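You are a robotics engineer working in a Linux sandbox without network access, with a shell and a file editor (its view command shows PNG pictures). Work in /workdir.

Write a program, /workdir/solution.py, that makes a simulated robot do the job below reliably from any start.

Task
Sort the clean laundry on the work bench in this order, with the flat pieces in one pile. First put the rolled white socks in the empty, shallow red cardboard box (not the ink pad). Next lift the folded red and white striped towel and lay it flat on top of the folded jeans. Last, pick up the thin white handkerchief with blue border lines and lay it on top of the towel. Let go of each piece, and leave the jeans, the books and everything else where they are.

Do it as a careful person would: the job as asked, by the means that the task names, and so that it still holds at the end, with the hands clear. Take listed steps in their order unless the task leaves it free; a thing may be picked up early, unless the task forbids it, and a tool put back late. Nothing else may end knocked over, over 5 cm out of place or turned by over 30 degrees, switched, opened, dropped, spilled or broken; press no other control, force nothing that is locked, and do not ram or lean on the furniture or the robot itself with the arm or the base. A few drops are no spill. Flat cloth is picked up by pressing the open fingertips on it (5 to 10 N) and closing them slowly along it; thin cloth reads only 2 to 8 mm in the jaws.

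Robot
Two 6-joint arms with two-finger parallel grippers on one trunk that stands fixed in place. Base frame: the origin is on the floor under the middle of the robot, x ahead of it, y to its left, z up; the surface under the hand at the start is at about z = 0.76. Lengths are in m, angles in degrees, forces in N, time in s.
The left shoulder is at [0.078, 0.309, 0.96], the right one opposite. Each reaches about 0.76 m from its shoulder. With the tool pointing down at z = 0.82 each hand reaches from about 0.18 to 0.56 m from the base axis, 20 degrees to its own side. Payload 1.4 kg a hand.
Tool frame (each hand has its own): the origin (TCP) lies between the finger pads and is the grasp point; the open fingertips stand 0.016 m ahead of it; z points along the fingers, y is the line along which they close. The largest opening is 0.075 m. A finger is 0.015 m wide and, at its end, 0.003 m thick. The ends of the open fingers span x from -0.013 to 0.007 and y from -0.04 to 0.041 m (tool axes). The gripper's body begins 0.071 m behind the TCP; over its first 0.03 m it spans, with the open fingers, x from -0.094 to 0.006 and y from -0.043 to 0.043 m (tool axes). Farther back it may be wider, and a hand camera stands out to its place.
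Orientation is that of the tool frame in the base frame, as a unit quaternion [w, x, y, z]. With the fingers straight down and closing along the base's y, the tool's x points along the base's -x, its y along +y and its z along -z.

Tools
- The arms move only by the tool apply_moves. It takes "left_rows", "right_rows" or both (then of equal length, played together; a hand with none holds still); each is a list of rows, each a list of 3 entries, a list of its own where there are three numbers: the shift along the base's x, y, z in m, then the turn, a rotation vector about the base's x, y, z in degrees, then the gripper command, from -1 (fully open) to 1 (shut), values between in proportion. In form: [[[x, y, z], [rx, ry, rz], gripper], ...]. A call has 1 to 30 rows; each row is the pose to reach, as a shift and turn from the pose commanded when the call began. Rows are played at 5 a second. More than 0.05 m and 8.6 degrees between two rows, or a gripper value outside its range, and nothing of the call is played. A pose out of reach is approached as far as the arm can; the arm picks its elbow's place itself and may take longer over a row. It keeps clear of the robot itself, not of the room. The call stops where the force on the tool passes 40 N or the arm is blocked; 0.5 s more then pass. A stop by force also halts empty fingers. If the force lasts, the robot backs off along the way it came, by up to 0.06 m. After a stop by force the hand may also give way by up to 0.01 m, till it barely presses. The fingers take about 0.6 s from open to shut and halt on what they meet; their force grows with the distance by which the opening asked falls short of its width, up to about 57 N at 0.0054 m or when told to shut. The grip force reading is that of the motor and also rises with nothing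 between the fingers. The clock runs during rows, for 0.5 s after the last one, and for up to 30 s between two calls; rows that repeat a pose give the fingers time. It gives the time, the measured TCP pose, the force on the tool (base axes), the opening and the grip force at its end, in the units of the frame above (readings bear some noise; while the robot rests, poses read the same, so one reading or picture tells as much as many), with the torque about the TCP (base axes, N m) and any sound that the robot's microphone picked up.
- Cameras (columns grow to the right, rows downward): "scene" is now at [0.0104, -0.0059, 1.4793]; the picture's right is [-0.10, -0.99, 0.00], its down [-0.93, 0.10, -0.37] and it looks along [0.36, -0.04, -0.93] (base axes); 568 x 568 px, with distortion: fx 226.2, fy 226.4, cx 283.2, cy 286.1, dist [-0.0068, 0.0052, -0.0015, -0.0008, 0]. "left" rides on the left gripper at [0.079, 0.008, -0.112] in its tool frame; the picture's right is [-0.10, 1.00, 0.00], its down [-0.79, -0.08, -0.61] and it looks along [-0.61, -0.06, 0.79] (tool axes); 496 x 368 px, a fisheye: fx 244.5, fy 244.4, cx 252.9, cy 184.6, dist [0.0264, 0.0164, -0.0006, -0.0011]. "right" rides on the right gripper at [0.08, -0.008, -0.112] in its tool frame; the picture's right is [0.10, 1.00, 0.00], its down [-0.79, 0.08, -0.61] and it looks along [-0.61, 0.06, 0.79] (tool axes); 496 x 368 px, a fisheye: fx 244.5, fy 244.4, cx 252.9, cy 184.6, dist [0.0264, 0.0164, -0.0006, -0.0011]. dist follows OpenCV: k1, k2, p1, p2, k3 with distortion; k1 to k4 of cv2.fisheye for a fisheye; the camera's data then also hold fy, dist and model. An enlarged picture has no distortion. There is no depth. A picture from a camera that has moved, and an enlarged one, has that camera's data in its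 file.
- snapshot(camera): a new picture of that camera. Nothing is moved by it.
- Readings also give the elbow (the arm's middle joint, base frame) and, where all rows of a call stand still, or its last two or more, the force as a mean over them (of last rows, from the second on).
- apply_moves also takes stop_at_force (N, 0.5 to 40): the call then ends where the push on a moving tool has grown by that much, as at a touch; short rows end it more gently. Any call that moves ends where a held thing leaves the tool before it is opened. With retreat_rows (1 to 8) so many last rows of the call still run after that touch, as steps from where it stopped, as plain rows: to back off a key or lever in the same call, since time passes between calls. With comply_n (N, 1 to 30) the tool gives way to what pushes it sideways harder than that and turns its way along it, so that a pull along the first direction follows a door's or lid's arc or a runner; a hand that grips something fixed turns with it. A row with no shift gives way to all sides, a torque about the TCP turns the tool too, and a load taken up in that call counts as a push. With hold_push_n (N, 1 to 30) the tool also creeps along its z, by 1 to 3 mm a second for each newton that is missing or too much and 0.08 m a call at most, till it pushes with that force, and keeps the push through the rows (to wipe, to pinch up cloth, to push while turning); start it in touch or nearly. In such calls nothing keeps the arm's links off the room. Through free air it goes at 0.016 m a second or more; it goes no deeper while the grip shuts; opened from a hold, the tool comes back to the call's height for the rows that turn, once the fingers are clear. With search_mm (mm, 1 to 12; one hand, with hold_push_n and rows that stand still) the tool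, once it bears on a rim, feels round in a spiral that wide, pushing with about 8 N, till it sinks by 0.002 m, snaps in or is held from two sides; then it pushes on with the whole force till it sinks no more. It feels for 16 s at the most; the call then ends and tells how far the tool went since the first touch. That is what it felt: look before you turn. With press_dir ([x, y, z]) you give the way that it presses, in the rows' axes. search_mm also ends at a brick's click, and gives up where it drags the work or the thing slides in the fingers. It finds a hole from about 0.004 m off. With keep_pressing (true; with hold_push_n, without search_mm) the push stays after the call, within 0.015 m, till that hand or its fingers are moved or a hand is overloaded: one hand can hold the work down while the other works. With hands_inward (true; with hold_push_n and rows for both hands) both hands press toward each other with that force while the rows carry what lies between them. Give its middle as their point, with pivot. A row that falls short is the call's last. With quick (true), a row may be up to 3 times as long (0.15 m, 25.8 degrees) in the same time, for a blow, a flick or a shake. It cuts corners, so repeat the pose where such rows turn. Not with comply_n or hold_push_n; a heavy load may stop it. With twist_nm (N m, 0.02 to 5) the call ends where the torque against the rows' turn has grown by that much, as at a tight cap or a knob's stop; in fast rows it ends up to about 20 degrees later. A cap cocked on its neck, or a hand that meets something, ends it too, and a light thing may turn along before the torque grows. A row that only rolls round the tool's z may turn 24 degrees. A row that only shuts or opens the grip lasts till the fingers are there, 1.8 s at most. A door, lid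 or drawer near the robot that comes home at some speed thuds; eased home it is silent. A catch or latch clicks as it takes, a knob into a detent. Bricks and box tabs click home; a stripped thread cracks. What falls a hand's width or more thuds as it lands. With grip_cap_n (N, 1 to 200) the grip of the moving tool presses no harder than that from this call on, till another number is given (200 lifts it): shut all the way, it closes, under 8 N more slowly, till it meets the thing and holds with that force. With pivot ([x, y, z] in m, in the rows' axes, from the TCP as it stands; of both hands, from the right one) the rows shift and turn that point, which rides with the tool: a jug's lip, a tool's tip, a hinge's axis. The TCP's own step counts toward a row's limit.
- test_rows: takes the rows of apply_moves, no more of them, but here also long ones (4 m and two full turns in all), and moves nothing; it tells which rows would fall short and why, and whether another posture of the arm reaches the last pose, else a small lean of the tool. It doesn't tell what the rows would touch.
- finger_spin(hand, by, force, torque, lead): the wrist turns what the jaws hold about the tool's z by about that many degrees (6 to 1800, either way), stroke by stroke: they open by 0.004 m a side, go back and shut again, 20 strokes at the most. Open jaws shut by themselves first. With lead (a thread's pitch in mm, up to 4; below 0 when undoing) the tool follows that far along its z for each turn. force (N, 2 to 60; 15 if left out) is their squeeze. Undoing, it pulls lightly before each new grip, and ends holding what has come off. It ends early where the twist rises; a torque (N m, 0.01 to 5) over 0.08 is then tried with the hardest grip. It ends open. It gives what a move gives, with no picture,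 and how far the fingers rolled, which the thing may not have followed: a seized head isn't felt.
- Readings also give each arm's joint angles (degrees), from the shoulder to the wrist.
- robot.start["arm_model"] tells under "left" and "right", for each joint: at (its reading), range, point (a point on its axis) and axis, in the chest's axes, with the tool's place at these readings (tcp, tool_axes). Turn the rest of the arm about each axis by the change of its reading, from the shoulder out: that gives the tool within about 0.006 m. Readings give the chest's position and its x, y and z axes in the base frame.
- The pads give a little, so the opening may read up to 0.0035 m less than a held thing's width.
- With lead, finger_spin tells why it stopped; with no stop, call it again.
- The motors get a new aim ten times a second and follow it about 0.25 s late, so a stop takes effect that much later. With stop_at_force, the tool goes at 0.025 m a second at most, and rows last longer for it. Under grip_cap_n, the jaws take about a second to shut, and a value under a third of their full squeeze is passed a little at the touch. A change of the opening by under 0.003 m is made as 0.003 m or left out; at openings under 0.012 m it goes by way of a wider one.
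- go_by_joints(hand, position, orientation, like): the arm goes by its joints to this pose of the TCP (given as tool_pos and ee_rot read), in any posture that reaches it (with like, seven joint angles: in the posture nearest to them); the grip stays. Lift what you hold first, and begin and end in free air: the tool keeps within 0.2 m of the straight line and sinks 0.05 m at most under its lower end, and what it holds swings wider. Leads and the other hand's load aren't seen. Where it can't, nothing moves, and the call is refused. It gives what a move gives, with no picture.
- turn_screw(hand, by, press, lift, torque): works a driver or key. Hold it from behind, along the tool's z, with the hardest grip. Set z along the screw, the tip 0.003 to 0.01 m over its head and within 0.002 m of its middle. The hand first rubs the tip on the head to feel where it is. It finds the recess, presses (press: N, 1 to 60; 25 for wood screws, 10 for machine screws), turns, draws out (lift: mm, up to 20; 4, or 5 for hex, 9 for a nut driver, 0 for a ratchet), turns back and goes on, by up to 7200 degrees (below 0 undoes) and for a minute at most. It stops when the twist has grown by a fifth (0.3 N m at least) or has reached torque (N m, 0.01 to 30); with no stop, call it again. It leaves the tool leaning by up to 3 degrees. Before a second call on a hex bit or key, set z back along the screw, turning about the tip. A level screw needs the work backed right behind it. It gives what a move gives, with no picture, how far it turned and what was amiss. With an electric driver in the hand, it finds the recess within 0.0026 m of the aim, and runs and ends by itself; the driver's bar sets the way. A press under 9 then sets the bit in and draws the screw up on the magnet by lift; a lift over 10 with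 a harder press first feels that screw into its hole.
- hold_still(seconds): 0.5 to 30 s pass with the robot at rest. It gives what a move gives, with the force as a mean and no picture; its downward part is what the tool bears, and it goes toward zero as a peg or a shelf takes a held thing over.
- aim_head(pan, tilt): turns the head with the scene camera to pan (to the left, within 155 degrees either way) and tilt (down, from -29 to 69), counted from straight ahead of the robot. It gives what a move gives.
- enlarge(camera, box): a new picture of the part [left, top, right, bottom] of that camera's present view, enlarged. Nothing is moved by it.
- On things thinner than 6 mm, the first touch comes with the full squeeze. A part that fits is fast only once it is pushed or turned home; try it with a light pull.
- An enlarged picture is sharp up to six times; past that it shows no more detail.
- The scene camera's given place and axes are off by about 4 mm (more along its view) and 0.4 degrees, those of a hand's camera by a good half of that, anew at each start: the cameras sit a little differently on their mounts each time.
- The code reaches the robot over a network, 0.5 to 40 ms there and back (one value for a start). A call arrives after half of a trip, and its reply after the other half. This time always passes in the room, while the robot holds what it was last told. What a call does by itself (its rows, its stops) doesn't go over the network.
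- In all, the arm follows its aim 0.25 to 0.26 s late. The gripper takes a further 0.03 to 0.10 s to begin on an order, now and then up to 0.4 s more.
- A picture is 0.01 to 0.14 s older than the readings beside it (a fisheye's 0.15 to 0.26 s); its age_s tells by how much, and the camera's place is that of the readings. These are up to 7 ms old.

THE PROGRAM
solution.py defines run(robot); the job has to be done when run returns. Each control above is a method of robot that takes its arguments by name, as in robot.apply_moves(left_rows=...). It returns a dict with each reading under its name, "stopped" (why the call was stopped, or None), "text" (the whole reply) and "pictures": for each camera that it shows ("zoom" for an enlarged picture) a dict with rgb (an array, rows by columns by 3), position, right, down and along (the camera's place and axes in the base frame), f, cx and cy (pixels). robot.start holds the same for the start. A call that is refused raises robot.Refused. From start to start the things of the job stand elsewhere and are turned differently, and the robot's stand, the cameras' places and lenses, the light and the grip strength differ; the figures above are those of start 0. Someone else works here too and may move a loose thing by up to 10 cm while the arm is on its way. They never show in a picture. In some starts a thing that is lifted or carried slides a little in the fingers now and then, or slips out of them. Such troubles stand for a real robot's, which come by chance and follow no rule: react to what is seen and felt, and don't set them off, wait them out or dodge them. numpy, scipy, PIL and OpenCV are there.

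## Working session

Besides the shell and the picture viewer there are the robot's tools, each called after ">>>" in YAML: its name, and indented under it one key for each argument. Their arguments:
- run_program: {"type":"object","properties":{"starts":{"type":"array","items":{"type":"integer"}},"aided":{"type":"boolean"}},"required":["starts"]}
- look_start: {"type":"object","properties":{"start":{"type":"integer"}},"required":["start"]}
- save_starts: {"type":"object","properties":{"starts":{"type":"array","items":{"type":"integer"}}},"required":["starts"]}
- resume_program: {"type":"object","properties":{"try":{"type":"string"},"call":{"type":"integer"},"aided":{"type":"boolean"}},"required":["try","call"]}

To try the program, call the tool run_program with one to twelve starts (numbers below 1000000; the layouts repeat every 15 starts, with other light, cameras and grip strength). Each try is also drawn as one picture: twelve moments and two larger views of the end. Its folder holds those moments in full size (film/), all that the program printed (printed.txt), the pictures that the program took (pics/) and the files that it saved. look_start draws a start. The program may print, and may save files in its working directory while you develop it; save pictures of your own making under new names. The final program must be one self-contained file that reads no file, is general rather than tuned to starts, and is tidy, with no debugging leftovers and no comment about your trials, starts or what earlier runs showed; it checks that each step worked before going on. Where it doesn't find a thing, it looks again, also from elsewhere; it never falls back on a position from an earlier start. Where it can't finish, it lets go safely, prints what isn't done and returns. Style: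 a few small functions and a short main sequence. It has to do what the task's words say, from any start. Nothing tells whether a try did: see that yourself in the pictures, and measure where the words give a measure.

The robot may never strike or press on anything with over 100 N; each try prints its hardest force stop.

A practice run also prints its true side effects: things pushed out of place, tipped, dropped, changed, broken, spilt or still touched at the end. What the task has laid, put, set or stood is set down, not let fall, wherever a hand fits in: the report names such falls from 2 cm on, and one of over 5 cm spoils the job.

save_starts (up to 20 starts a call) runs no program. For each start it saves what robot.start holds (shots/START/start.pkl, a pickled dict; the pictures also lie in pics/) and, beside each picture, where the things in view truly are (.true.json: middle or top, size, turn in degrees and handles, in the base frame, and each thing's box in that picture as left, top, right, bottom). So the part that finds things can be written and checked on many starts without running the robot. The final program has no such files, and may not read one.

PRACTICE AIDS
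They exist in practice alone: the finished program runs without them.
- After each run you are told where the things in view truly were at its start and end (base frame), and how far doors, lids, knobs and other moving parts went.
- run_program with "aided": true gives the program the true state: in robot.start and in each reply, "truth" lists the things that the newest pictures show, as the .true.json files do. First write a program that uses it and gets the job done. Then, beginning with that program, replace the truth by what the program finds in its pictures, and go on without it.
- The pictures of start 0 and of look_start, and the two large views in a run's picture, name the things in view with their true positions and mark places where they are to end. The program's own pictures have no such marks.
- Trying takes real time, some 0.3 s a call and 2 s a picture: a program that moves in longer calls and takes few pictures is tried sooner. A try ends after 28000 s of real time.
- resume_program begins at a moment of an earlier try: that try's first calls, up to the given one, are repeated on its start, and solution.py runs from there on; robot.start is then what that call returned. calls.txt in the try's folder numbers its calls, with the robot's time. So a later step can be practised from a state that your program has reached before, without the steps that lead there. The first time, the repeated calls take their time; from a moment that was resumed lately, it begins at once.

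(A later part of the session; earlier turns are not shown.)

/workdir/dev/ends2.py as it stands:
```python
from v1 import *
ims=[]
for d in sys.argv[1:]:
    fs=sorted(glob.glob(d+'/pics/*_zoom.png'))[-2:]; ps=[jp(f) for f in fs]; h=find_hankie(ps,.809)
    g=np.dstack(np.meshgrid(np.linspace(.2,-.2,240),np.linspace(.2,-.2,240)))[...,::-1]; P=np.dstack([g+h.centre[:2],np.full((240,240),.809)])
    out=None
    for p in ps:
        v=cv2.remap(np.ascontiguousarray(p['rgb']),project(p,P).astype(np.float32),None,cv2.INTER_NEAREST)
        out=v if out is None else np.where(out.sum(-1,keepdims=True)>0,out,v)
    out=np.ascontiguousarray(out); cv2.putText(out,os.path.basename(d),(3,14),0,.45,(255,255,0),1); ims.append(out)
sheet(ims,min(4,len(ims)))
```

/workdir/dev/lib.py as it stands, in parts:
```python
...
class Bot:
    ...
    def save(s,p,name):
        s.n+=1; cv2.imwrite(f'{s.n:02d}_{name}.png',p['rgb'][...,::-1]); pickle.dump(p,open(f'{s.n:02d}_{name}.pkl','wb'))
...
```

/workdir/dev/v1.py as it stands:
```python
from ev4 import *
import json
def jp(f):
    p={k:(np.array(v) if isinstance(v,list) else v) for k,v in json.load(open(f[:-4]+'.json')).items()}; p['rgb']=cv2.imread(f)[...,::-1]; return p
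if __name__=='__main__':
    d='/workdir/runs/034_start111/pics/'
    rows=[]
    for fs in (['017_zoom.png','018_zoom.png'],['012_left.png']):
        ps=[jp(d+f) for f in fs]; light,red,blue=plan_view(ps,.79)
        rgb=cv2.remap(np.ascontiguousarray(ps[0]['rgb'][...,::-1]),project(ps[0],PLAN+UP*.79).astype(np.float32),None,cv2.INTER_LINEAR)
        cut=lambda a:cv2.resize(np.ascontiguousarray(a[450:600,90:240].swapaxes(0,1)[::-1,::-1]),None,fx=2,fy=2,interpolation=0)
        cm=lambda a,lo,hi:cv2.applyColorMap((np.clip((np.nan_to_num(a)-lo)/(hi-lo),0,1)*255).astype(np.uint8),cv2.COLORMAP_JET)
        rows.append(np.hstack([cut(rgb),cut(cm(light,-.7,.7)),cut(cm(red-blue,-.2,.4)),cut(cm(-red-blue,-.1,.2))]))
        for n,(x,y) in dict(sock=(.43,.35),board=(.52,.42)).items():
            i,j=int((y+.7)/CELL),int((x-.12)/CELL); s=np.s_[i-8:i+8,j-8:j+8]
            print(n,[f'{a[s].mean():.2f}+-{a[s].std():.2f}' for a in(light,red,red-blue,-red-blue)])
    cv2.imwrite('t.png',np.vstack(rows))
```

View /workdir/dev/t2.png

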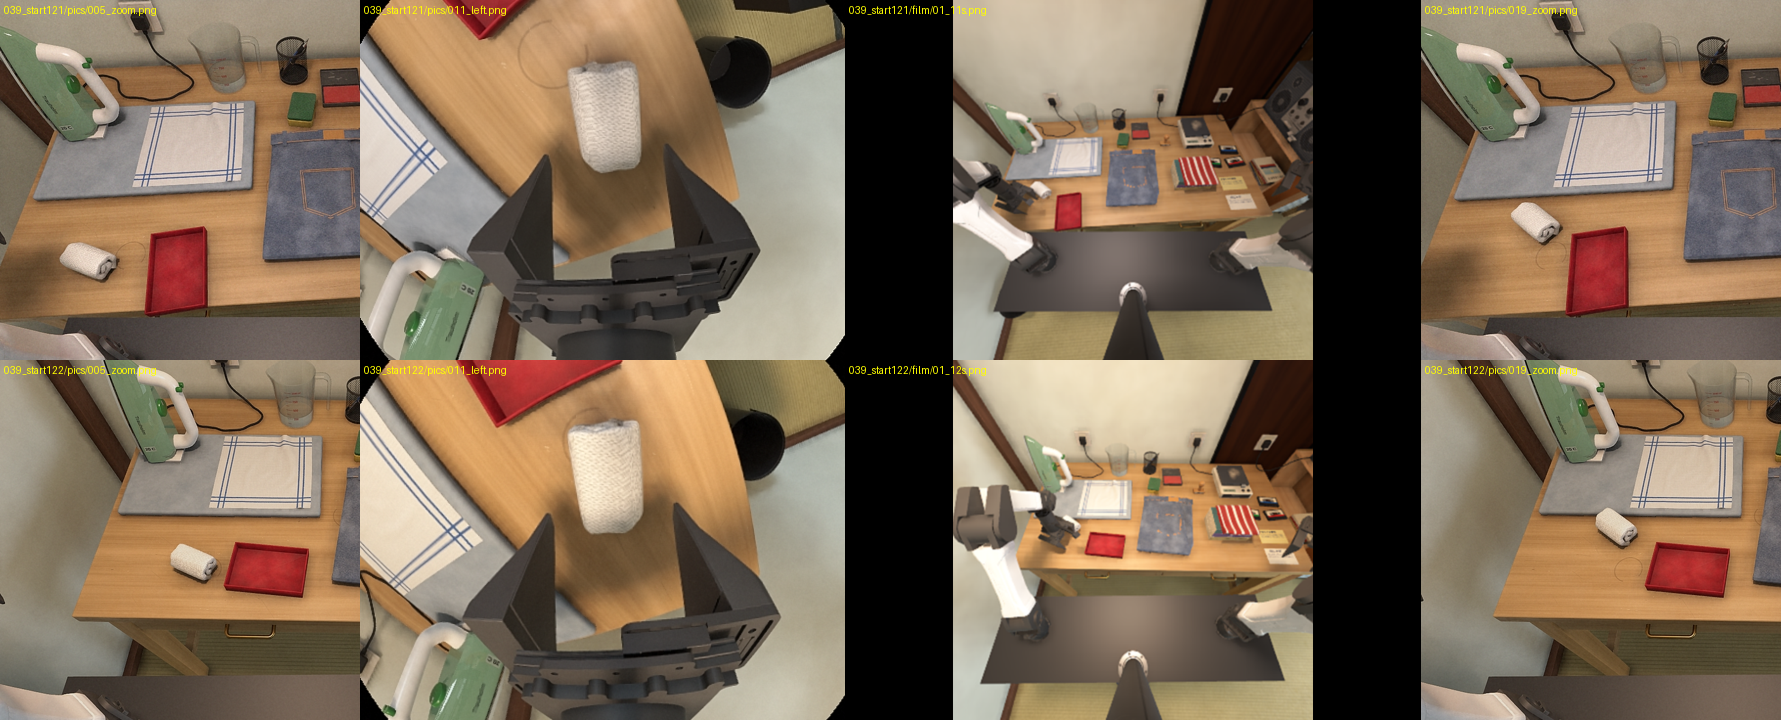

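>>> run_program:
  starts: [140,127,129,2003,2005,2006,2007,2008,2009,2010,2011,2012]

```text
start 140: the program ran to its end; ended at 107 s after 77 calls; force stops 0; side effects: none; picture: runs/040_start140/film.png
truly, at the start (base frame, m): rolled socks middle [0.298, 0.477, 0.79], turned 61.0 degrees; red box top [0.346, 0.26, 0.764], turned 2.0 degrees; folded tea towel middle [0.424, -0.3, 0.858], turned -86.0 degrees; folded jeans middle [0.398, -0.029, 0.776], turned -88.0 degrees; handkerchief middle [0.572, 0.336, 0.779], its own corners [[0.438, 0.451, 0.779], [0.459, 0.203, 0.78], [0.706, 0.227, 0.779], [0.686, 0.468, 0.781]], 100% lying open; red card box middle [0.346, 0.26, 0.773], turned 2.0 degrees; book middle [0.434, -0.29, 0.835], turned -86.0 degrees; book middle [0.434, -0.29, 0.805], turned -86.0 degrees; book middle [0.434, -0.29, 0.775], turned -86.0 degrees; left bench drawer middle [0.375, 0.332, 0.645], slid to 0.0 (shut 0.0, open 0.32); table ironing board middle [0.564, 0.436, 0.769], turned -86.0 degrees; right bench drawer middle [0.422, -0.276, 0.645], slid to 0.0 (shut 0.0, open 0.32); sponge middle [0.687, 0.07, 0.776]
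truly, at the end (base frame, m): rolled socks middle [0.342, 0.268, 0.794], turned -86.0 degrees; folded tea towel middle [0.407, -0.038, 0.8], turned -76.0 degrees; folded jeans middle [0.398, -0.029, 0.776], turned -88.0 degrees; handkerchief middle [0.414, -0.052, 0.807], its own corners [[0.379, 0.064, 0.797], [0.36, -0.088, 0.812], [0.48, -0.037, 0.809], [0.543, 0.03, 0.807]], 63% lying open; recipe card middle [0.306, -0.521, 0.761], turned -86.0 degrees; recipe card middle [0.41, -0.513, 0.761], turned -86.0 degrees; book middle [0.434, -0.291, 0.835], turned -86.0 degrees; book middle [0.434, -0.29, 0.805], turned -86.0 degrees; red card box middle [0.346, 0.261, 0.773], turned 2.0 degrees; book middle [0.434, -0.29, 0.775], turned -86.0 degrees; cassette middle [0.54, -0.433, 0.764], turned -96.0 degrees; cassette middle [0.544, -0.563, 0.764], turned -78.0 degrees; iron heat dial middle [0.628, 0.578, 0.909], turned to 0.0 degrees (shut 0.0, open 270.0); table ironing board middle [0.564, 0.436, 0.769], turned -86.0 degrees; iron middle [0.628, 0.581, 0.921], turned -94.0 degrees
truly, parts that move: left bench drawer slides from 0 (shut) to 320 (open) mm: 0 at the start, 0 to 0 on the way, 0 at the end; right bench drawer slides from 0 (shut) to 320 (open) mm: 0 at the start, 0 to 0 on the way, 0 at the end; iron heat dial turns from 0 (shut) to 270 (open) degrees: 0 at the start, 0 to 0 on the way, 0 at the end; disc player play key slides from 0 (shut) to 2 (open) mm: -0 at the start, -0 to -0 on the way, -0 at the end; disc player open catch slides from 0 (shut) to 6 (open) mm: -0 at the start, -0 to -0 on the way, -0 at the end; disc player skip key slides from 0 (shut) to 2 (open) mm: -0 at the start, -0 to -0 on the way, -0 at the end
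The laundry is sorted.

start 127: the program ran to its end; ended at 131 s after 92 calls; force stops 0; side effects: none; picture: runs/040_start127/film.png
truly, at the start (base frame, m): rolled socks middle [0.319, 0.375, 0.79], turned 75.0 degrees; red box top [0.365, 0.226, 0.764], turned -178.0 degrees; folded tea towel middle [0.438, -0.336, 0.858], turned -88.0 degrees; folded jeans middle [0.447, -0.058, 0.776], turned -87.0 degrees; handkerchief middle [0.607, 0.294, 0.779], its own corners [[0.477, 0.413, 0.779], [0.49, 0.165, 0.78], [0.737, 0.181, 0.779], [0.726, 0.422, 0.781]], 100% lying open; red card box middle [0.365, 0.226, 0.773], turned -178.0 degrees; book middle [0.447, -0.327, 0.835], turned -88.0 degrees; book middle [0.447, -0.327, 0.805], turned -88.0 degrees; book middle [0.447, -0.327, 0.775], turned -88.0 degrees; left bench drawer middle [0.41, 0.297, 0.645], slid to 0.0 (shut 0.0, open 0.32); right bench drawer middle [0.436, -0.313, 0.645], slid to 0.0 (shut 0.0, open 0.32); table ironing board middle [0.602, 0.395, 0.769], turned -88.0 degrees
truly, at the end (base frame, m): rolled socks middle [0.377, 0.216, 0.794], turned -87.0 degrees; red box top [0.365, 0.226, 0.764], turned -178.0 degrees; folded tea towel middle [0.467, -0.059, 0.8], turned -82.0 degrees; folded jeans middle [0.447, -0.058, 0.776], turned -87.0 degrees; handkerchief middle [0.47, -0.067, 0.814], its own corners [[0.47, 0.051, 0.799], [0.447, -0.142, 0.803], [0.533, -0.125, 0.806], [0.593, -0.025, 0.793]], 48% lying open; recipe card middle [0.312, -0.553, 0.761], turned -88.0 degrees; recipe card middle [0.417, -0.549, 0.761], turned -88.0 degrees; book middle [0.448, -0.327, 0.835], turned -88.0 degrees; book middle [0.448, -0.327, 0.805], turned -88.0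 degrees; book middle [0.447, -0.327, 0.775], turned -88.0 degrees; red card box middle [0.365, 0.226, 0.773], turned -178.0 degrees; cassette middle [0.549, -0.473, 0.764], turned -98.0 degrees; cassette middle [0.549, -0.603, 0.764], turned -80.0 degrees
truly, parts that move: left bench drawer slides from 0 (shut) to 320 (open) mm: 0 at the start, 0 to 0 on the way, 0 at the end; right bench drawer slides from 0 (shut) to 320 (open) mm: 0 at the start, 0 to 0 on the way, 0 at the end; iron heat dial turns from 0 (shut) to 270 (open) degrees: 0 at the start, 0 to 0 on the way, 0 at the end; disc player play key slides from 0 (shut) to 2 (open) mm: -0 at the start, -0 to -0 on the way, -0 at the end; disc player open catch slides from 0 (shut) to 6 (open) mm: -0 at the start, -0 to -0 on the way, -0 at the end; disc player skip key slides from 0 (shut) to 2 (open) mm: -0 at the start, -0 to -0 on the way, -0 at the end
The laundry is sorted.

start 129: the program ran to its end; ended at 122 s after 92 calls; force stops 0; side effects: none; picture: runs/040_start129/film.png
truly, at the start (base frame, m): rolled socks middle [0.4, 0.228, 0.79], turned 64.0 degrees; red box top [0.313, 0.054, 0.764], turned 94.0 degrees; folded tea towel middle [0.39, -0.519, 0.858], turned -96.0 degrees; folded jeans middle [0.461, -0.216, 0.776], turned -96.0 degrees; handkerchief middle [0.647, 0.082, 0.779], its own corners [[0.535, 0.218, 0.779], [0.512, -0.03, 0.78], [0.76, -0.049, 0.779], [0.782, 0.191, 0.781]], 100% lying open; red card box middle [0.313, 0.054, 0.773], turned 94.0 degrees; book middle [0.401, -0.511, 0.835], turned -96.0 degrees; book middle [0.401, -0.511, 0.805], turned -96.0 degrees; book middle [0.401, -0.511, 0.775], turned -96.0 degrees; left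 bench drawer middle [0.453, 0.112, 0.645], slid to 0.0 (shut 0.0, open 0.32); right bench drawer middle [0.392, -0.495, 0.645], slid to 0.0 (shut 0.0, open 0.32); rubber stamp middle [0.659, -0.447, 0.799], turned -96.0 degrees
truly, at the end (base frame, m): rolled socks middle [0.298, 0.065, 0.794], turned 5.0 degrees; folded tea towel middle [0.467, -0.217, 0.8], turned -90.0 degrees; folded jeans middle [0.461, -0.216, 0.776], turned -96.0 degrees; handkerchief middle [0.449, -0.222, 0.812], its own corners [[0.453, -0.115, 0.792], [0.356, -0.311, 0.792], [0.528, -0.235, 0.824], [0.576, -0.153, 0.792]], 48% lying open; book middle [0.401, -0.511, 0.835], turned -96.0 degrees; book middle [0.401, -0.511, 0.805], turned -96.0 degrees; book middle [0.401, -0.511, 0.775], turned -96.0 degrees; recipe card middle [0.235, -0.715, 0.761], turned -96.0 degrees; recipe card middle [0.339, -0.726, 0.761], turned -96.0 degrees; cassette middle [0.48, -0.67, 0.764], turned -106.0 degrees; right bench drawer middle [0.392, -0.495, 0.645], slid to 0.0 (shut 0.0, open 0.32)
truly, parts that move: left bench drawer slides from 0 (shut) to 320 (open) mm: 0 at the start, 0 to 0 on the way, 0 at the end; right bench drawer slides from 0 (shut) to 320 (open) mm: 0 at the start, 0 to 0 on the way, 0 at the end; iron heat dial turns from 0 (shut) to 270 (open) degrees: 0 at the start, 0 to 0 on the way, 0 at the end; disc player play key slides from 0 (shut) to 2 (open) mm: -0 at the start, -0 to -0 on the way, -0 at the end; disc player skip key slides from 0 (shut) to 2 (open) mm: -0 at the start, -0 to -0 on the way, -0 at the end; disc player open catch slides from 0 (shut) to 6 (open) mm: -0 at the start, -0 to -0 on the way, -0 at the end
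The laundry is sorted.

start 2003: the program ran to its end; ended at 103 s after 75 calls; force stops 0; side effects: none; picture: runs/040_start2003/film.png
truly, at the start (base frame, m): rolled socks middle [0.307, 0.33, 0.79], turned -13.0 degrees; red box top [0.279, 0.196, 0.764], turned -101.0 degrees; folded tea towel middle [0.386, -0.39, 0.858], turned -90.0 degrees; folded jeans middle [0.416, -0.101, 0.776], turned 86.0 degrees; handkerchief middle [0.585, 0.231, 0.779], its own corners [[0.461, 0.356, 0.779], [0.462, 0.108, 0.78], [0.71, 0.111, 0.779], [0.71, 0.353, 0.781]], 100% lying open; red card box middle [0.279, 0.196, 0.773], turned -101.0 degrees; book middle [0.396, -0.382, 0.835], turned -90.0 degrees; book middle [0.396, -0.382, 0.805], turned -90.0 degrees; book middle [0.396, -0.382, 0.775], turned -90.0 degrees; left bench drawer middle [0.389, 0.243, 0.645], slid to 0.0 (shut 0.0, open 0.32); right bench drawer middle [0.385, -0.367, 0.645], slid to 0.0 (shut 0.0, open 0.32); rubber stamp middle [0.647, -0.293, 0.799], turned -90.0 degrees
truly, at the end (base frame, m): rolled socks middle [0.274, 0.197, 0.795], turned -12.0 degrees; folded tea towel middle [0.425, -0.109, 0.8], turned -82.0 degrees; folded jeans middle [0.416, -0.101, 0.776], turned 86.0 degrees; handkerchief middle [0.43, -0.121, 0.808], its own corners [[0.401, 0.0, 0.792], [0.397, -0.168, 0.808], [0.519, -0.17, 0.795], [0.529, -0.012, 0.794]], 65% lying open; book middle [0.398, -0.383, 0.835], turned -90.0 degrees; recipe card middle [0.25, -0.601, 0.761], turned -90.0 degrees; book middle [0.396, -0.382, 0.805], turned -90.0 degrees; recipe card middle [0.355, -0.602, 0.761], turned -90.0 degrees; book middle [0.396, -0.382, 0.775], turned -90.0 degrees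; cassette middle [0.49, -0.532, 0.764], turned -100.0 degrees; red card box middle [0.279, 0.196, 0.773], turned -101.0 degrees; cassette middle [0.484, -0.662, 0.764], turned -82.0 degrees
truly, parts that move: left bench drawer slides from 0 (shut) to 320 (open) mm: 0 at the start, 0 to 0 on the way, 0 at the end; right bench drawer slides from 0 (shut) to 320 (open) mm: 0 at the start, 0 to 0 on the way, 0 at the end; iron heat dial turns from 0 (shut) to 270 (open) degrees: 0 at the start, 0 to 0 on the way, 0 at the end; disc player play key slides from 0 (shut) to 2 (open) mm: -0 at the start, -0 to -0 on the way, -0 at the end; disc player open catch slides from 0 (shut) to 6 (open) mm: -0 at the start, -0 to -0 on the way, -0 at the end; disc player skip key slides from 0 (shut) to 2 (open) mm: -0 at the start, -0 to -0 on the way, -0 at the end
The laundry is sorted.

start 2005: the program ran to its end; ended at 102 s after 78 calls; force stops 0; side effects: none; picture: runs/040_start2005/film.png
truly, at the start (base frame, m): rolled socks middle [0.325, 0.47, 0.79], turned -49.0 degrees; red box top [0.333, 0.279, 0.764], turned 93.0 degrees; folded tea towel middle [0.435, -0.309, 0.858], turned -89.0 degrees; folded jeans middle [0.457, -0.002, 0.776], turned 90.0 degrees; handkerchief middle [0.619, 0.317, 0.779], its own corners [[0.491, 0.44, 0.779], [0.499, 0.191, 0.78], [0.746, 0.201, 0.779], [0.741, 0.442, 0.781]], 100% lying open; red card box middle [0.333, 0.279, 0.773], turned 93.0 degrees; book middle [0.444, -0.3, 0.835], turned -89.0 degrees; book middle [0.444, -0.3, 0.805], turned -89.0 degrees; book middle [0.444, -0.3, 0.775], turned -89.0 degrees; left bench drawer middle [0.422, 0.325, 0.645], slid to 0.0 (shut 0.0, open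 0.32); right bench drawer middle [0.433, -0.285, 0.645], slid to 0.0 (shut 0.0, open 0.32)
truly, at the end (base frame, m): rolled socks middle [0.327, 0.277, 0.794], turned 2.0 degrees; folded tea towel middle [0.47, -0.006, 0.8], turned -73.0 degrees; folded jeans middle [0.457, -0.002, 0.776], turned 90.0 degrees; handkerchief middle [0.466, -0.015, 0.808], its own corners [[0.344, 0.089, 0.792], [0.425, -0.076, 0.819], [0.494, 0.015, 0.81], [0.585, 0.094, 0.796]], 69% lying open; recipe card middle [0.303, -0.523, 0.761], turned -89.0 degrees; recipe card middle [0.408, -0.521, 0.761], turned -89.0 degrees; book middle [0.444, -0.3, 0.835], turned -89.0 degrees; book middle [0.444, -0.3, 0.805], turned -89.0 degrees; red card box middle [0.333, 0.279, 0.773], turned 93.0 degrees; book middle [0.444, -0.3, 0.775], turned -89.0 degrees; cassette middle [0.542, -0.448, 0.764], turned -99.0 degrees; cassette middle [0.539, -0.578, 0.764], turned -81.0 degrees
truly, parts that move: left bench drawer slides from 0 (shut) to 320 (open) mm: 0 at the start, 0 to 0 on the way, 0 at the end; right bench drawer slides from 0 (shut) to 320 (open) mm: 0 at the start, 0 to 0 on the way, 0 at the end; iron heat dial turns from 0 (shut) to 270 (open) degrees: 0 at the start, 0 to 0 on the way, 0 at the end; disc player play key slides from 0 (shut) to 2 (open) mm: -0 at the start, -0 to -0 on the way, -0 at the end; disc player open catch slides from 0 (shut) to 6 (open) mm: -0 at the start, -0 to -0 on the way, -0 at the end; disc player skip key slides from 0 (shut) to 2 (open) mm: -0 at the start, -0 to -0 on the way, -0 at the end
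The laundry is sorted.

start 2006: the program ran to its end; ended at 112 s after 84 calls; force stops 0; side effects: none; picture: runs/040_start2006/film.png
truly, at the start (base frame, m): rolled socks middle [0.396, 0.263, 0.79], turned -132.0 degrees; red box top [0.397, 0.12, 0.764], turned -98.0 degrees; folded tea towel middle [0.413, -0.429, 0.858], turned -95.0 degrees; folded jeans middle [0.481, -0.125, 0.776], turned -95.0 degrees; handkerchief middle [0.663, 0.174, 0.779], its own corners [[0.55, 0.309, 0.779], [0.53, 0.062, 0.78], [0.778, 0.045, 0.779], [0.798, 0.285, 0.781]], 100% lying open; red card box middle [0.397, 0.12, 0.773], turned -98.0 degrees; book middle [0.424, -0.421, 0.835], turned -95.0 degrees; book middle [0.424, -0.421, 0.805], turned -95.0 degrees; book middle [0.424, -0.421, 0.775], turned -95.0 degrees; left bench drawer middle [0.469, 0.203, 0.645], slid to 0.0 (shut 0.0, open 0.32); right bench drawer middle [0.415, -0.405, 0.645], slid to 0.0 (shut 0.0, open 0.32)
truly, at the end (base frame, m): rolled socks middle [0.389, 0.132, 0.794], turned 174.0 degrees; red box top [0.397, 0.12, 0.764], turned -98.0 degrees; folded tea towel middle [0.485, -0.126, 0.8], turned -81.0 degrees; folded jeans middle [0.481, -0.125, 0.776], turned -95.0 degrees; handkerchief middle [0.487, -0.098, 0.809], its own corners [[0.526, -0.048, 0.809], [0.452, -0.166, 0.808], [0.568, -0.08, 0.802], [0.568, 0.029, 0.779]], 52% lying open; recipe card middle [0.26, -0.627, 0.761], turned -95.0 degrees; book middle [0.426, -0.423, 0.835], turned -95.0 degrees; book middle [0.425, -0.422, 0.805], turned -95.0 degrees; recipe card middle [0.365, -0.636, 0.761], turned -95.0 degrees; book middle [0.424, -0.421, 0.775], turned -95.0 degrees; cassette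 middle [0.505, -0.579, 0.764], turned -105.0 degrees; cassette middle [0.489, -0.708, 0.764], turned -87.0 degrees; right bench drawer middle [0.415, -0.405, 0.645], slid to 0.0 (shut 0.0, open 0.32)
truly, parts that move: left bench drawer slides from 0 (shut) to 320 (open) mm: 0 at the start, 0 to 0 on the way, 0 at the end; right bench drawer slides from 0 (shut) to 320 (open) mm: 0 at the start, 0 to 0 on the way, 0 at the end; iron heat dial turns from 0 (shut) to 270 (open) degrees: 0 at the start, 0 to 0 on the way, 0 at the end; disc player play key slides from 0 (shut) to 2 (open) mm: -0 at the start, -0 to -0 on the way, -0 at the end; disc player open catch slides from 0 (shut) to 6 (open) mm: -0 at the start, -0 to -0 on the way, -0 at the end; disc player skip key slides from 0 (shut) to 2 (open) mm: -0 at the start, -0 to -0 on the way, -0 at the end
The laundry is sorted.

start 2007: the program ran to its end; ended at 103 s after 76 calls; force stops 0; side effects: none; picture: runs/040_start2007/film.png
truly, at the start (base frame, m): rolled socks middle [0.333, 0.416, 0.79], turned 129.0 degrees; red box top [0.29, 0.216, 0.764], turned -77.0 degrees; folded tea towel middle [0.38, -0.333, 0.858], turned -89.0 degrees; folded jeans middle [0.416, -0.024, 0.776], turned -89.0 degrees; handkerchief middle [0.568, 0.292, 0.779], its own corners [[0.441, 0.415, 0.779], [0.447, 0.167, 0.78], [0.695, 0.175, 0.779], [0.69, 0.416, 0.781]], 100% lying open; red card box middle [0.29, 0.216, 0.773], turned -77.0 degrees; book middle [0.389, -0.324, 0.835], turned -89.0 degrees; book middle [0.389, -0.324, 0.805], turned -89.0 degrees; book middle [0.389, -0.324, 0.775], turned -89.0 degrees; left bench drawer middle [0.371, 0.301, 0.645], slid to 0.0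 (shut 0.0, open 0.32); table ironing board middle [0.566, 0.393, 0.769], turned -89.0 degrees; right bench drawer middle [0.379, -0.309, 0.645], slid to 0.0 (shut 0.0, open 0.32)
truly, at the end (base frame, m): rolled socks middle [0.281, 0.233, 0.794], turned -168.0 degrees; red box top [0.29, 0.216, 0.764], turned -77.0 degrees; folded tea towel middle [0.423, -0.032, 0.8], turned -79.0 degrees; folded jeans middle [0.416, -0.024, 0.776], turned -89.0 degrees; handkerchief middle [0.429, -0.02, 0.813], its own corners [[0.444, 0.047, 0.808], [0.399, -0.086, 0.808], [0.537, -0.04, 0.792], [0.543, 0.065, 0.792]], 49% lying open; recipe card middle [0.247, -0.546, 0.761], turned -89.0 degrees; recipe card middle [0.352, -0.545, 0.761], turned -89.0 degrees; book middle [0.39, -0.325, 0.835], turned -89.0 degrees; book middle [0.39, -0.324, 0.805], turned -89.0 degrees; book middle [0.39, -0.324, 0.775], turned -89.0 degrees; cassette middle [0.486, -0.473, 0.764], turned -99.0 degrees; cassette middle [0.483, -0.603, 0.764], turned -81.0 degrees; red card box middle [0.29, 0.216, 0.773], turned -77.0 degrees; iron heat dial middle [0.64, 0.53, 0.909], turned to 0.0 degrees (shut 0.0, open 270.0); iron middle [0.639, 0.533, 0.921], turned -98.0 degrees; table ironing board middle [0.566, 0.393, 0.769], turned -89.0 degrees
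truly, parts that move: left bench drawer slides from 0 (shut) to 320 (open) mm: 0 at the start, 0 to 0 on the way, 0 at the end; right bench drawer slides from 0 (shut) to 320 (open) mm: 0 at the start, 0 to 0 on the way, 0 at the end; iron heat dial turns from 0 (shut) to 270 (open) degrees: 0 at the start, 0 to 0 on the way, 0 at the end; disc player play key slides from 0 (shut) to 2 (open) mm: -0 at the start, -0 to -0 on the way, -0 at the end; disc player open catch slides from 0 (shut) to 6 (open) mm: -0 at the start, -0 to -0 on the way, -0 at the end; disc player skip key slides from 0 (shut) to 2 (open) mm: -0 at the start, -0 to -0 on the way, -0 at the end
The laundry is sorted.

start 2008: the program ran to its end; ended at 109 s after 76 calls; force stops 0; side effects: none; picture: runs/040_start2008/film.png
truly, at the start (base frame, m): rolled socks middle [0.329, 0.309, 0.79], turned -138.0 degrees; red box top [0.333, 0.138, 0.764], turned -101.0 degrees; folded tea towel middle [0.362, -0.402, 0.858], turned -95.0 degrees; folded jeans middle [0.399, -0.102, 0.776], turned -92.0 degrees; handkerchief middle [0.612, 0.201, 0.779], its own corners [[0.499, 0.336, 0.779], [0.48, 0.088, 0.78], [0.727, 0.071, 0.779], [0.747, 0.311, 0.781]], 100% lying open; red card box middle [0.333, 0.138, 0.773], turned -101.0 degrees; book middle [0.373, -0.395, 0.835], turned -95.0 degrees; book middle [0.373, -0.395, 0.805], turned -95.0 degrees; book middle [0.373, -0.395, 0.775], turned -95.0 degrees; rubber stamp middle [0.63, -0.327, 0.799], turned -95.0 degrees; right bench drawer middle [0.364, -0.379, 0.645], slid to 0.0 (shut 0.0, open 0.32); left bench drawer middle [0.418, 0.229, 0.645], slid to 0.0 (shut 0.0, open 0.32); cassette middle [0.454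, -0.553, 0.764], turned -105.0 degrees; sponge middle [0.682, -0.081, 0.776]
truly, at the end (base frame, m): rolled socks middle [0.327, 0.149, 0.794], turned 165.0 degrees; red box top [0.333, 0.139, 0.764], turned -101.0 degrees; folded tea towel middle [0.406, -0.116, 0.8], turned -91.0 degrees; folded jeans middle [0.399, -0.102, 0.776], turned -92.0 degrees; handkerchief middle [0.41, -0.108, 0.81], its own corners [[0.33, 0.023, 0.792], [0.377, -0.154, 0.808], [0.483, -0.113, 0.808], [0.56, -0.062, 0.796]], 62% lying open; book middle [0.374, -0.395, 0.835], turned -95.0 degrees; recipe card middle [0.209, -0.601, 0.761], turned -95.0 degrees; book middle [0.373, -0.395, 0.805], turned -95.0 degrees; recipe card middle [0.313, -0.61, 0.761], turned -95.0 degrees; book middle [0.373, -0.395, 0.775], turned -95.0 degrees; cassette middle [0.454, -0.553, 0.764], turned -105.0 degrees; cassette middle [0.438, -0.682, 0.764], turned -87.0 degrees; disc player play key middle [0.585, -0.549, 0.801], slid to -0.0 (shut 0.0, open 0.002); disc player skip key middle [0.582, -0.578, 0.801], slid to -0.0 (shut 0.0, open 0.002); cassette middle [0.528, -0.685, 0.764], turned -100.0 degrees; disc player open catch middle [0.61, -0.556, 0.807], slid to -0.0 (shut 0.0, open 0.006)
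truly, parts that move: right bench drawer slides from 0 (shut) to 320 (open) mm: 0 at the start, 0 to 0 on the way, 0 at the end; left bench drawer slides from 0 (shut) to 320 (open) mm: 0 at the start, 0 to 0 on the way, 0 at the end; disc player play key slides from 0 (shut) to 2 (open) mm: -0 at the start, -0 to -0 on the way, -0 at the end; disc player skip key slides from 0 (shut) to 2 (open) mm: -0 at the start, -0 to -0 on the way, -0 at the end; iron heat dial turns from 0 (shut) to 270 (open) degrees: 0 at the start, 0 to 0 on the way, 0 at the end; disc player open catch slides from 0 (shut) to 6 (open) mm: -0 at the start, -0 to -0 on the way, -0 at the end
The laundry is sorted.

start 2009: the program ran to its end; ended at 116 s after 76 calls; force stops 0; side effects: none; picture: runs/040_start2009/film.png
truly, at the start (base frame, m): rolled socks middle [0.444, 0.427, 0.79], turned -163.0 degrees; red box top [0.337, 0.19, 0.764], turned 134.0 degrees; folded tea towel middle [0.422, -0.402, 0.858], turned -92.0 degrees; folded jeans middle [0.379, -0.117, 0.776], turned -91.0 degrees; handkerchief middle [0.642, 0.213, 0.779], its own corners [[0.522, 0.342, 0.779], [0.515, 0.094, 0.78], [0.763, 0.089, 0.779], [0.771, 0.331, 0.781]], 100% lying open; book middle [0.433, -0.393, 0.835], turned -92.0 degrees; book middle [0.433, -0.393, 0.805], turned -92.0 degrees; book middle [0.433, -0.393, 0.775], turned -92.0 degrees; red card box middle [0.337, 0.19, 0.773], turned 134.0 degrees; right bench drawer middle [0.422, -0.378, 0.645], slid to 0.0 (shut 0.0, open 0.32)
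truly, at the end (base frame, m): rolled socks middle [0.332, 0.193, 0.794], turned -133.0 degrees; folded tea towel middle [0.383, -0.124, 0.8], turned -86.0 degrees; folded jeans middle [0.379, -0.117, 0.776], turned -91.0 degrees; handkerchief middle [0.38, -0.134, 0.807], its own corners [[0.312, 0.006, 0.792], [0.325, -0.166, 0.812], [0.447, -0.11, 0.81], [0.532, -0.087, 0.795]], 68% lying open; recipe card middle [0.279, -0.607, 0.761], turned -92.0 degrees; book middle [0.434, -0.394, 0.835], turned -93.0 degrees; book middle [0.433, -0.394, 0.805], turned -92.0 degrees; recipe card middle [0.384, -0.612, 0.761], turned -92.0 degrees; book middle [0.433, -0.393, 0.775], turned -92.0 degrees; cassette middle [0.522, -0.547, 0.764], turned -102.0 degrees; red card box middle [0.338, 0.19, 0.773], turned 134.0 degrees; cassette middle [0.512, -0.677, 0.764], turned -84.0 degrees; right bench drawer middle [0.422, -0.378, 0.645], slid to 0.0 (shut 0.0, open 0.32)
truly, parts that move: right bench drawer slides from 0 (shut) to 320 (open) mm: 0 at the start, 0 to 0 on the way, 0 at the end; iron heat dial turns from 0 (shut) to 270 (open) degrees: 0 at the start, 0 to 0 on the way, 0 at the end; left bench drawer slides from 0 (shut) to 320 (open) mm: 0 at the start, 0 to 0 on the way, 0 at the end; disc player play key slides from 0 (shut) to 2 (open) mm: -0 at the start, -0 to -0 on the way, -0 at the end; disc player open catch slides from 0 (shut) to 6 (open) mm: -0 at the start, -0 to -0 on the way, -0 at the end; disc player skip key slides from 0 (shut) to 2 (open) mm: -0 at the start, -0 to -0 on the way, -0 at the end
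The laundry is sorted.

start 2010: the program ran to its end; ended at 103 s after 80 calls; force stops 0; side effects: none; picture: runs/040_start2010/film.png
truly, at the start (base frame, m): rolled socks middle [0.379, 0.4, 0.79], turned -140.0 degrees; red box top [0.373, 0.214, 0.764], turned -162.0 degrees; folded tea towel middle [0.416, -0.457, 0.858], turned -90.0 degrees; folded jeans middle [0.444, -0.179, 0.776], turned 95.0 degrees; handkerchief middle [0.607, 0.167, 0.779], its own corners [[0.481, 0.291, 0.779], [0.485, 0.042, 0.78], [0.733, 0.049, 0.779], [0.73, 0.29, 0.781]], 100% lying open; red card box middle [0.373, 0.214, 0.773], turned -162.0 degrees; book middle [0.426, -0.448, 0.835], turned -90.0 degrees; book middle [0.426, -0.448, 0.805], turned -90.0 degrees; book middle [0.426, -0.448, 0.775], turned -90.0 degrees; iron middle [0.68, 0.408, 0.921], turned -98.0 degrees; iron heat dial middle [0.68, 0.404, 0.909], turned to 0.0 degrees (shut 0.0, open 270.0); table ironing board middle [0.606, 0.268, 0.769], turned -90.0 degrees
truly, at the end (base frame, m): rolled socks middle [0.373, 0.217, 0.794], turned 110.0 degrees; red box top [0.373, 0.214, 0.764], turned -162.0 degrees; folded tea towel middle [0.454, -0.18, 0.8], turned -84.0 degrees; folded jeans middle [0.444, -0.179, 0.776], turned 95.0 degrees; handkerchief middle [0.45, -0.204, 0.804], its own corners [[0.384, -0.053, 0.792], [0.412, -0.26, 0.807], [0.502, -0.215, 0.808], [0.604, -0.148, 0.795]], 74% lying open; book middle [0.426, -0.448, 0.835], turned -90.0 degrees; book middle [0.426, -0.448, 0.805], turned -90.0 degrees; recipe card middle [0.282, -0.669, 0.761], turned -90.0 degrees; book middle [0.426, -0.448, 0.775], turned -90.0 degrees; recipe card middle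 [0.387, -0.669, 0.761], turned -90.0 degrees; cassette middle [0.522, -0.598, 0.764], turned -100.0 degrees; right bench drawer middle [0.415, -0.434, 0.645], slid to 0.0 (shut 0.0, open 0.32); red card box middle [0.373, 0.214, 0.773], turned -162.0 degrees
truly, parts that move: iron heat dial turns from 0 (shut) to 270 (open) degrees: 0 at the start, 0 to 0 on the way, 0 at the end; right bench drawer slides from 0 (shut) to 320 (open) mm: 0 at the start, 0 to 0 on the way, 0 at the end; left bench drawer slides from 0 (shut) to 320 (open) mm: 0 at the start, 0 to 0 on the way, 0 at the end; disc player play key slides from 0 (shut) to 2 (open) mm: -0 at the start, -0 to -0 on the way, -0 at the end; disc player skip key slides from 0 (shut) to 2 (open) mm: -0 at the start, -0 to -0 on the way, -0 at the end; disc player open catch slides from 0 (shut) to 6 (open) mm: -0 at the start, -0 to -0 on the way, -0 at the end
The laundry is sorted.

start 2011: the program ran to its end; ended at 104 s after 73 calls; force stops 0; side effects: none; picture: runs/040_start2011/film.png
truly, at the start (base frame, m): rolled socks middle [0.288, 0.479, 0.79], turned 70.0 degrees; red box top [0.278, 0.299, 0.764], turned 99.0 degrees; folded tea towel middle [0.449, -0.309, 0.858], turned -87.0 degrees; folded jeans middle [0.47, 0.002, 0.776], turned -87.0 degrees; handkerchief middle [0.606, 0.325, 0.779], its own corners [[0.474, 0.442, 0.779], [0.491, 0.194, 0.78], [0.739, 0.214, 0.779], [0.723, 0.455, 0.781]], 100% lying open; red card box middle [0.278, 0.299, 0.773], turned 99.0 degrees; book middle [0.458, -0.299, 0.835], turned -87.0 degrees; book middle [0.458, -0.299, 0.805], turned -87.0 degrees; book middle [0.458, -0.299, 0.775], turned -87.0 degrees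; left bench drawer middle [0.41, 0.324, 0.645], slid to 0.0 (shut 0.0, open 0.32); table ironing board middle [0.6, 0.426, 0.769], turned -87.0 degrees; right bench drawer middle [0.446, -0.285, 0.645], slid to 0.0 (shut 0.0, open 0.32)
truly, at the end (base frame, m): rolled socks middle [0.273, 0.293, 0.794], turned 7.0 degrees; folded tea towel middle [0.488, -0.012, 0.8], turned -76.0 degrees; folded jeans middle [0.47, 0.002, 0.776], turned -87.0 degrees; handkerchief middle [0.498, -0.021, 0.807], its own corners [[0.438, 0.092, 0.792], [0.467, -0.075, 0.808], [0.572, -0.023, 0.808], [0.61, 0.096, 0.794]], 67% lying open; recipe card middle [0.327, -0.528, 0.761], turned -87.0 degrees; recipe card middle [0.431, -0.521, 0.761], turned -87.0 degrees; red card box middle [0.278, 0.299, 0.773], turned 99.0 degrees; book middle [0.458, -0.299, 0.835], turned -87.0 degrees; book middle [0.458, -0.299, 0.805], turned -87.0 degrees; book middle [0.458, -0.299, 0.775], turned -87.0 degrees; cassette middle [0.562, -0.443, 0.764], turned -97.0 degrees; cassette middle [0.565, -0.573, 0.764], turned -79.0 degrees
truly, parts that move: left bench drawer slides from 0 (shut) to 320 (open) mm: 0 at the start, 0 to 0 on the way, 0 at the end; right bench drawer slides from 0 (shut) to 320 (open) mm: 0 at the start, 0 to 0 on the way, 0 at the end; iron heat dial turns from 0 (shut) to 270 (open) degrees: 0 at the start, 0 to 0 on the way, 0 at the end; disc player play key slides from 0 (shut) to 2 (open) mm: -0 at the start, -0 to -0 on the way, -0 at the end; disc player open catch slides from 0 (shut) to 6 (open) mm: -0 at the start, -0 to -0 on the way, -0 at the end; disc player skip key slides from 0 (shut) to 2 (open) mm: -0 at the start, -0 to -0 on the way, -0 at the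 end
The laundry is sorted.

start 2012: the program ran to its end; ended at 105 s after 75 calls; force stops 0; side effects: none; picture: runs/040_start2012/film.png
truly, at the start (base frame, m): rolled socks middle [0.428, 0.284, 0.79], turned -115.0 degrees; red box top [0.414, 0.122, 0.764], turned -7.0 degrees; folded tea towel middle [0.494, -0.467, 0.858], turned -91.0 degrees; folded jeans middle [0.533, -0.17, 0.776], turned -96.0 degrees; handkerchief middle [0.705, 0.15, 0.779], its own corners [[0.583, 0.278, 0.779], [0.58, 0.029, 0.78], [0.828, 0.028, 0.779], [0.832, 0.27, 0.781]], 100% lying open; red card box middle [0.414, 0.122, 0.773], turned -7.0 degrees; book middle [0.505, -0.459, 0.835], turned -91.0 degrees; book middle [0.505, -0.459, 0.805], turned -91.0 degrees; book middle [0.505, -0.459, 0.775], turned -91.0 degrees; left bench drawer middle [0.51, 0.166, 0.645], slid to 0.0 (shut 0.0, open 0.32); right bench drawer middle [0.494, -0.444, 0.645], slid to 0.0 (shut 0.0, open 0.32)
truly, at the end (base frame, m): rolled socks middle [0.413, 0.125, 0.794], turned 82.0 degrees; red box top [0.414, 0.122, 0.764], turned -7.0 degrees; folded tea towel middle [0.556, -0.172, 0.8], turned -105.0 degrees; folded jeans middle [0.537, -0.168, 0.776], turned -96.0 degrees; handkerchief middle [0.552, -0.17, 0.813], its own corners [[0.499, -0.049, 0.792], [0.53, -0.225, 0.809], [0.616, -0.148, 0.808], [0.681, -0.108, 0.792]], 48% lying open; book middle [0.505, -0.459, 0.835], turned -91.0 degrees; recipe card middle [0.354, -0.675, 0.761], turned -91.0 degrees; book middle [0.505, -0.459, 0.805], turned -91.0 degrees; book middle [0.505, -0.459, 0.775], turned -91.0 degrees; recipe card middle [0.459, -0.678, 0.761], turned -91.0 degrees
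truly, parts that move: left bench drawer slides from 0 (shut) to 320 (open) mm: 0 at the start, 0 to 0 on the way, 0 at the end; right bench drawer slides from 0 (shut) to 320 (open) mm: 0 at the start, 0 to 0 on the way, 0 at the end; iron heat dial turns from 0 (shut) to 270 (open) degrees: 0 at the start, 0 to 0 on the way, 0 at the end; disc player play key slides from 0 (shut) to 2 (open) mm: -0 at the start, -0 to -0 on the way, -0 at the end; disc player skip key slides from 0 (shut) to 2 (open) mm: -0 at the start, -0 to -0 on the way, -0 at the end; disc player open catch slides from 0 (shut) to 6 (open) mm: -0 at the start, -0 to -0 on the way, -0 at the end
The laundry is sorted.
```

```bash
cd /workdir/dev; python3 ends2.py ../runs/040_*; cd ..; for s in 127 129 2006; do echo "== $s"; cat runs/040_start$s/printed.txt; awk '{printf "%s:%s ", $1, substr($4,1,5)}' runs/040_start$s/calls.txt; echo; ls runs/040_start$s/pics | grep png | tr '\n' ' '; echo; done
```

```text
== 127
The laundry is sorted.
1:apply 2:apply 3:aim_h 4:enlar 5:enlar 6:apply 7:apply 8:snaps 9:apply 10:apply 11:snaps 12:apply 13:apply 14:apply 15:apply 16:apply 17:apply 18:enlar 19:enlar 20:apply 21:apply 22:apply 23:apply 24:apply 25:aim_h 26:enlar 27:enlar 28:aim_h 29:enlar 30:enlar 31:apply 32:apply 33:apply 34:snaps 35:apply 36:apply 37:apply 38:apply 39:apply 40:apply 41:test_ 42:test_ 43:apply 44:apply 45:apply 46:apply 47:apply 48:apply 49:apply 50:apply 51:aim_h 52:enlar 53:enlar 54:aim_h 55:enlar 56:enlar 57:apply 58:apply 59:apply 60:apply 61:apply 62:apply 63:apply 64:apply 65:apply 66:apply 67:apply 68:apply 69:apply 70:apply 71:apply 72:apply 73:apply 74:apply 75:aim_h 76:enlar 77:enlar 78:apply 79:apply 80:apply 81:apply 82:apply 83:apply 84:apply 85:apply 86:apply 87:apply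 88:apply 89:apply 90:aim_h 91:enlar 92:enlar 
000_left.png 000_right.png 000_scene.png 005_zoom.png 006_zoom.png 009_left.png 012_left.png 021_zoom.png 022_zoom.png 031_zoom.png 032_zoom.png 034_zoom.png 035_zoom.png 040_left.png 063_zoom.png 064_zoom.png 066_zoom.png 067_zoom.png 093_zoom.png 094_zoom.png 111_zoom.png 112_zoom.png 
== 129
The laundry is sorted.
1:apply 2:apply 3:aim_h 4:enlar 5:enlar 6:apply 7:apply 8:snaps 9:apply 10:apply 11:snaps 12:apply 13:apply 14:snaps 15:apply 16:apply 17:snaps 18:apply 19:apply 20:apply 21:apply 22:apply 23:enlar 24:enlar 25:snaps 26:apply 27:enlar 28:enlar 29:apply 30:apply 31:enlar 32:enlar 33:snaps 34:apply 35:apply 36:apply 37:apply 38:apply 39:apply 40:aim_h 41:enlar 42:enlar 43:aim_h 44:enlar 45:enlar 46:apply 47:apply 48:apply 49:snaps 50:apply 51:apply 52:apply 53:apply 54:apply 55:apply 56:test_ 57:test_ 58:apply 59:apply 60:apply 61:apply 62:apply 63:apply 64:apply 65:apply 66:aim_h 67:enlar 68:enlar 69:aim_h 70:enlar 71:enlar 72:apply 73:apply 74:apply 75:apply 76:apply 77:apply 78:apply 79:apply 80:apply 81:apply 82:apply 83:apply 84:apply 85:apply 86:apply 87:apply 88:apply 89:apply 90:aim_h 91:enlar 92:enlar 
000_left.png 000_right.png 000_scene.png 005_zoom.png 006_zoom.png 009_left.png 013_left.png 016_left.png 019_left.png 027_zoom.png 028_zoom.png 029_left.png 031_zoom.png 032_zoom.png 035_zoom.png 036_zoom.png 037_left.png 047_zoom.png 048_zoom.png 050_zoom.png 051_zoom.png 056_right.png 078_zoom.png 079_zoom.png 081_zoom.png 082_zoom.png 108_zoom.png 109_zoom.png 
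== 2006
The laundry is sorted.
1:apply 2:apply 3:aim_h 4:enlar 5:enlar 6:apply 7:apply 8:snaps 9:apply 10:apply 11:snaps 12:apply 13:apply 14:snaps 15:apply 16:apply 17:snaps 18:apply 19:apply 20:apply 21:apply 22:apply 23:apply 24:enlar 25:enlar 26:apply 27:apply 28:apply 29:apply 30:apply 31:apply 32:aim_h 33:enlar 34:enlar 35:aim_h 36:enlar 37:enlar 38:apply 39:apply 40:apply 41:snaps 42:apply 43:apply 44:apply 45:apply 46:apply 47:apply 48:test_ 49:test_ 50:apply 51:apply 52:apply 53:apply 54:apply 55:apply 56:apply 57:apply 58:apply 59:aim_h 60:enlar 61:enlar 62:aim_h 63:enlar 64:enlar 65:apply 66:apply 67:apply 68:apply 69:apply 70:apply 71:apply 72:apply 73:apply 74:apply 75:apply 76:apply 77:apply 78:apply 79:apply 80:apply 81:apply 82:aim_h 83:enlar 84:enlar 
000_left.png 000_right.png 000_scene.png 005_zoom.png 006_zoom.png 009_left.png 012_left.png 016_left.png 019_left.png 027_zoom.png 028_zoom.png 038_zoom.png 039_zoom.png 041_zoom.png 042_zoom.png 047_left.png 072_zoom.png 073_zoom.png 075_zoom.png 076_zoom.png 101_zoom.png 102_zoom.png 
```

View /workdir/dev/t.png

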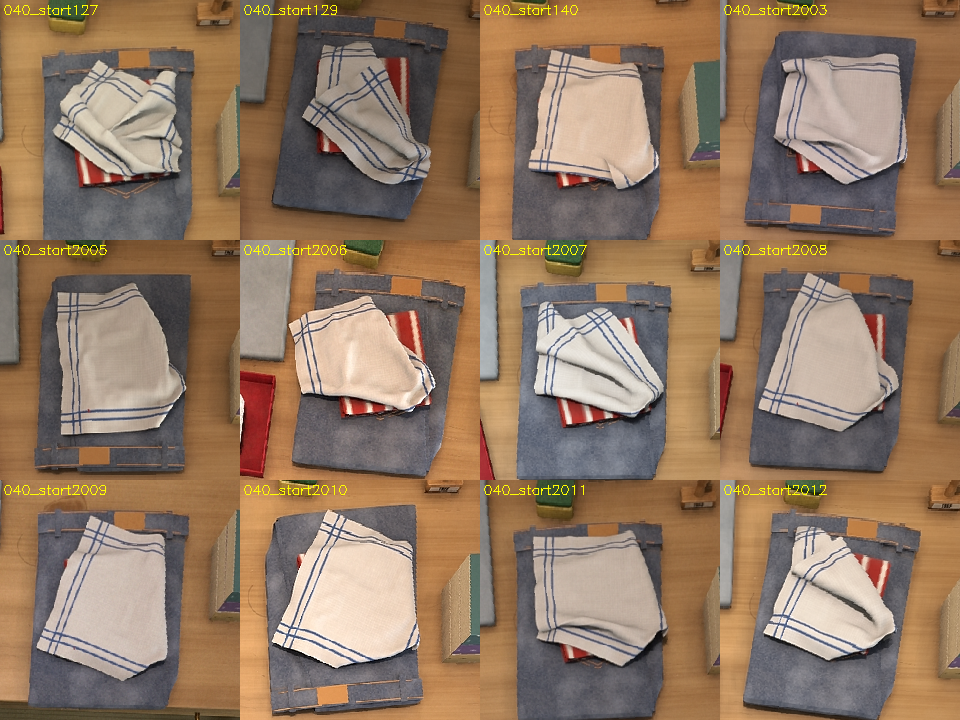

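```bash
cd /workdir/dev; python3 - <<'E'
from PIL import Image, ImageDraw
import glob
d='../runs/040_start127/'
fs=[d+'pics/093_zoom.png',d+'pics/094_zoom.png',d+'pics/112_zoom.png']
ims=[]
for f in fs:
    im=Image.open(f).convert('RGB'); im=im.resize((int(im.width*450/im.height),450)); ImageDraw.Draw(im).text((4,4),f[8:],fill=(255,255,0)); ims.append(im)
o=Image.new('RGB',(sum(i.width for i in ims),450)); x=0
for i in ims: o.paste(i,(x,0)); x+=i.width
o.save('t2.png')
E
cd ..; cmp solution.py runs/040_start127/solution.py && echo "final file = tested file"; grep -nE "open\(|truth|pickle|imwrite|\.save\(" solution.py || echo "no file access or truth use"
```

```text
final file = tested file
no file access or truth use
```

View /workdir/dev/t2.png

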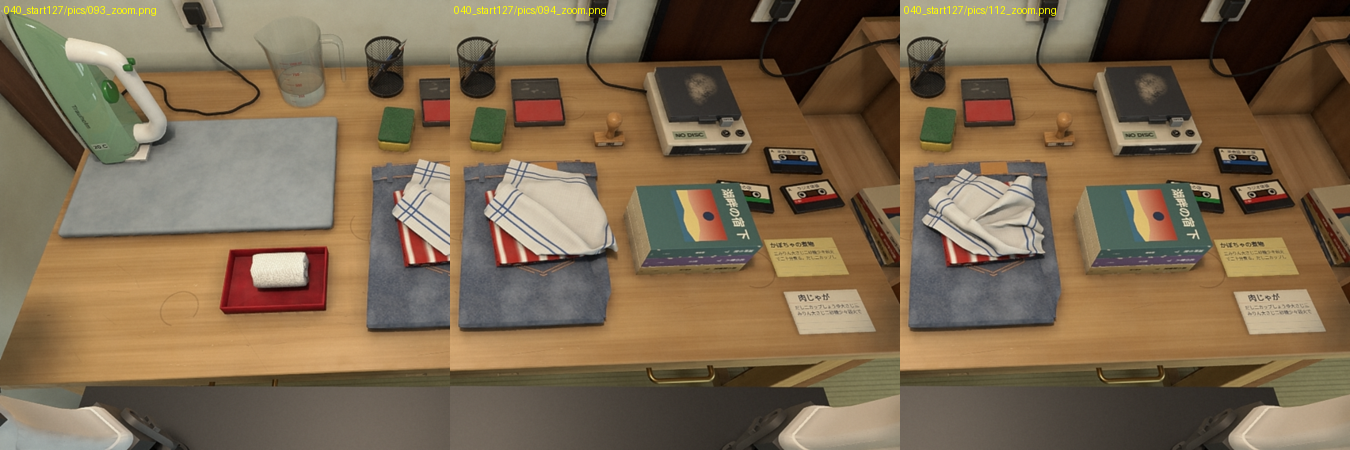

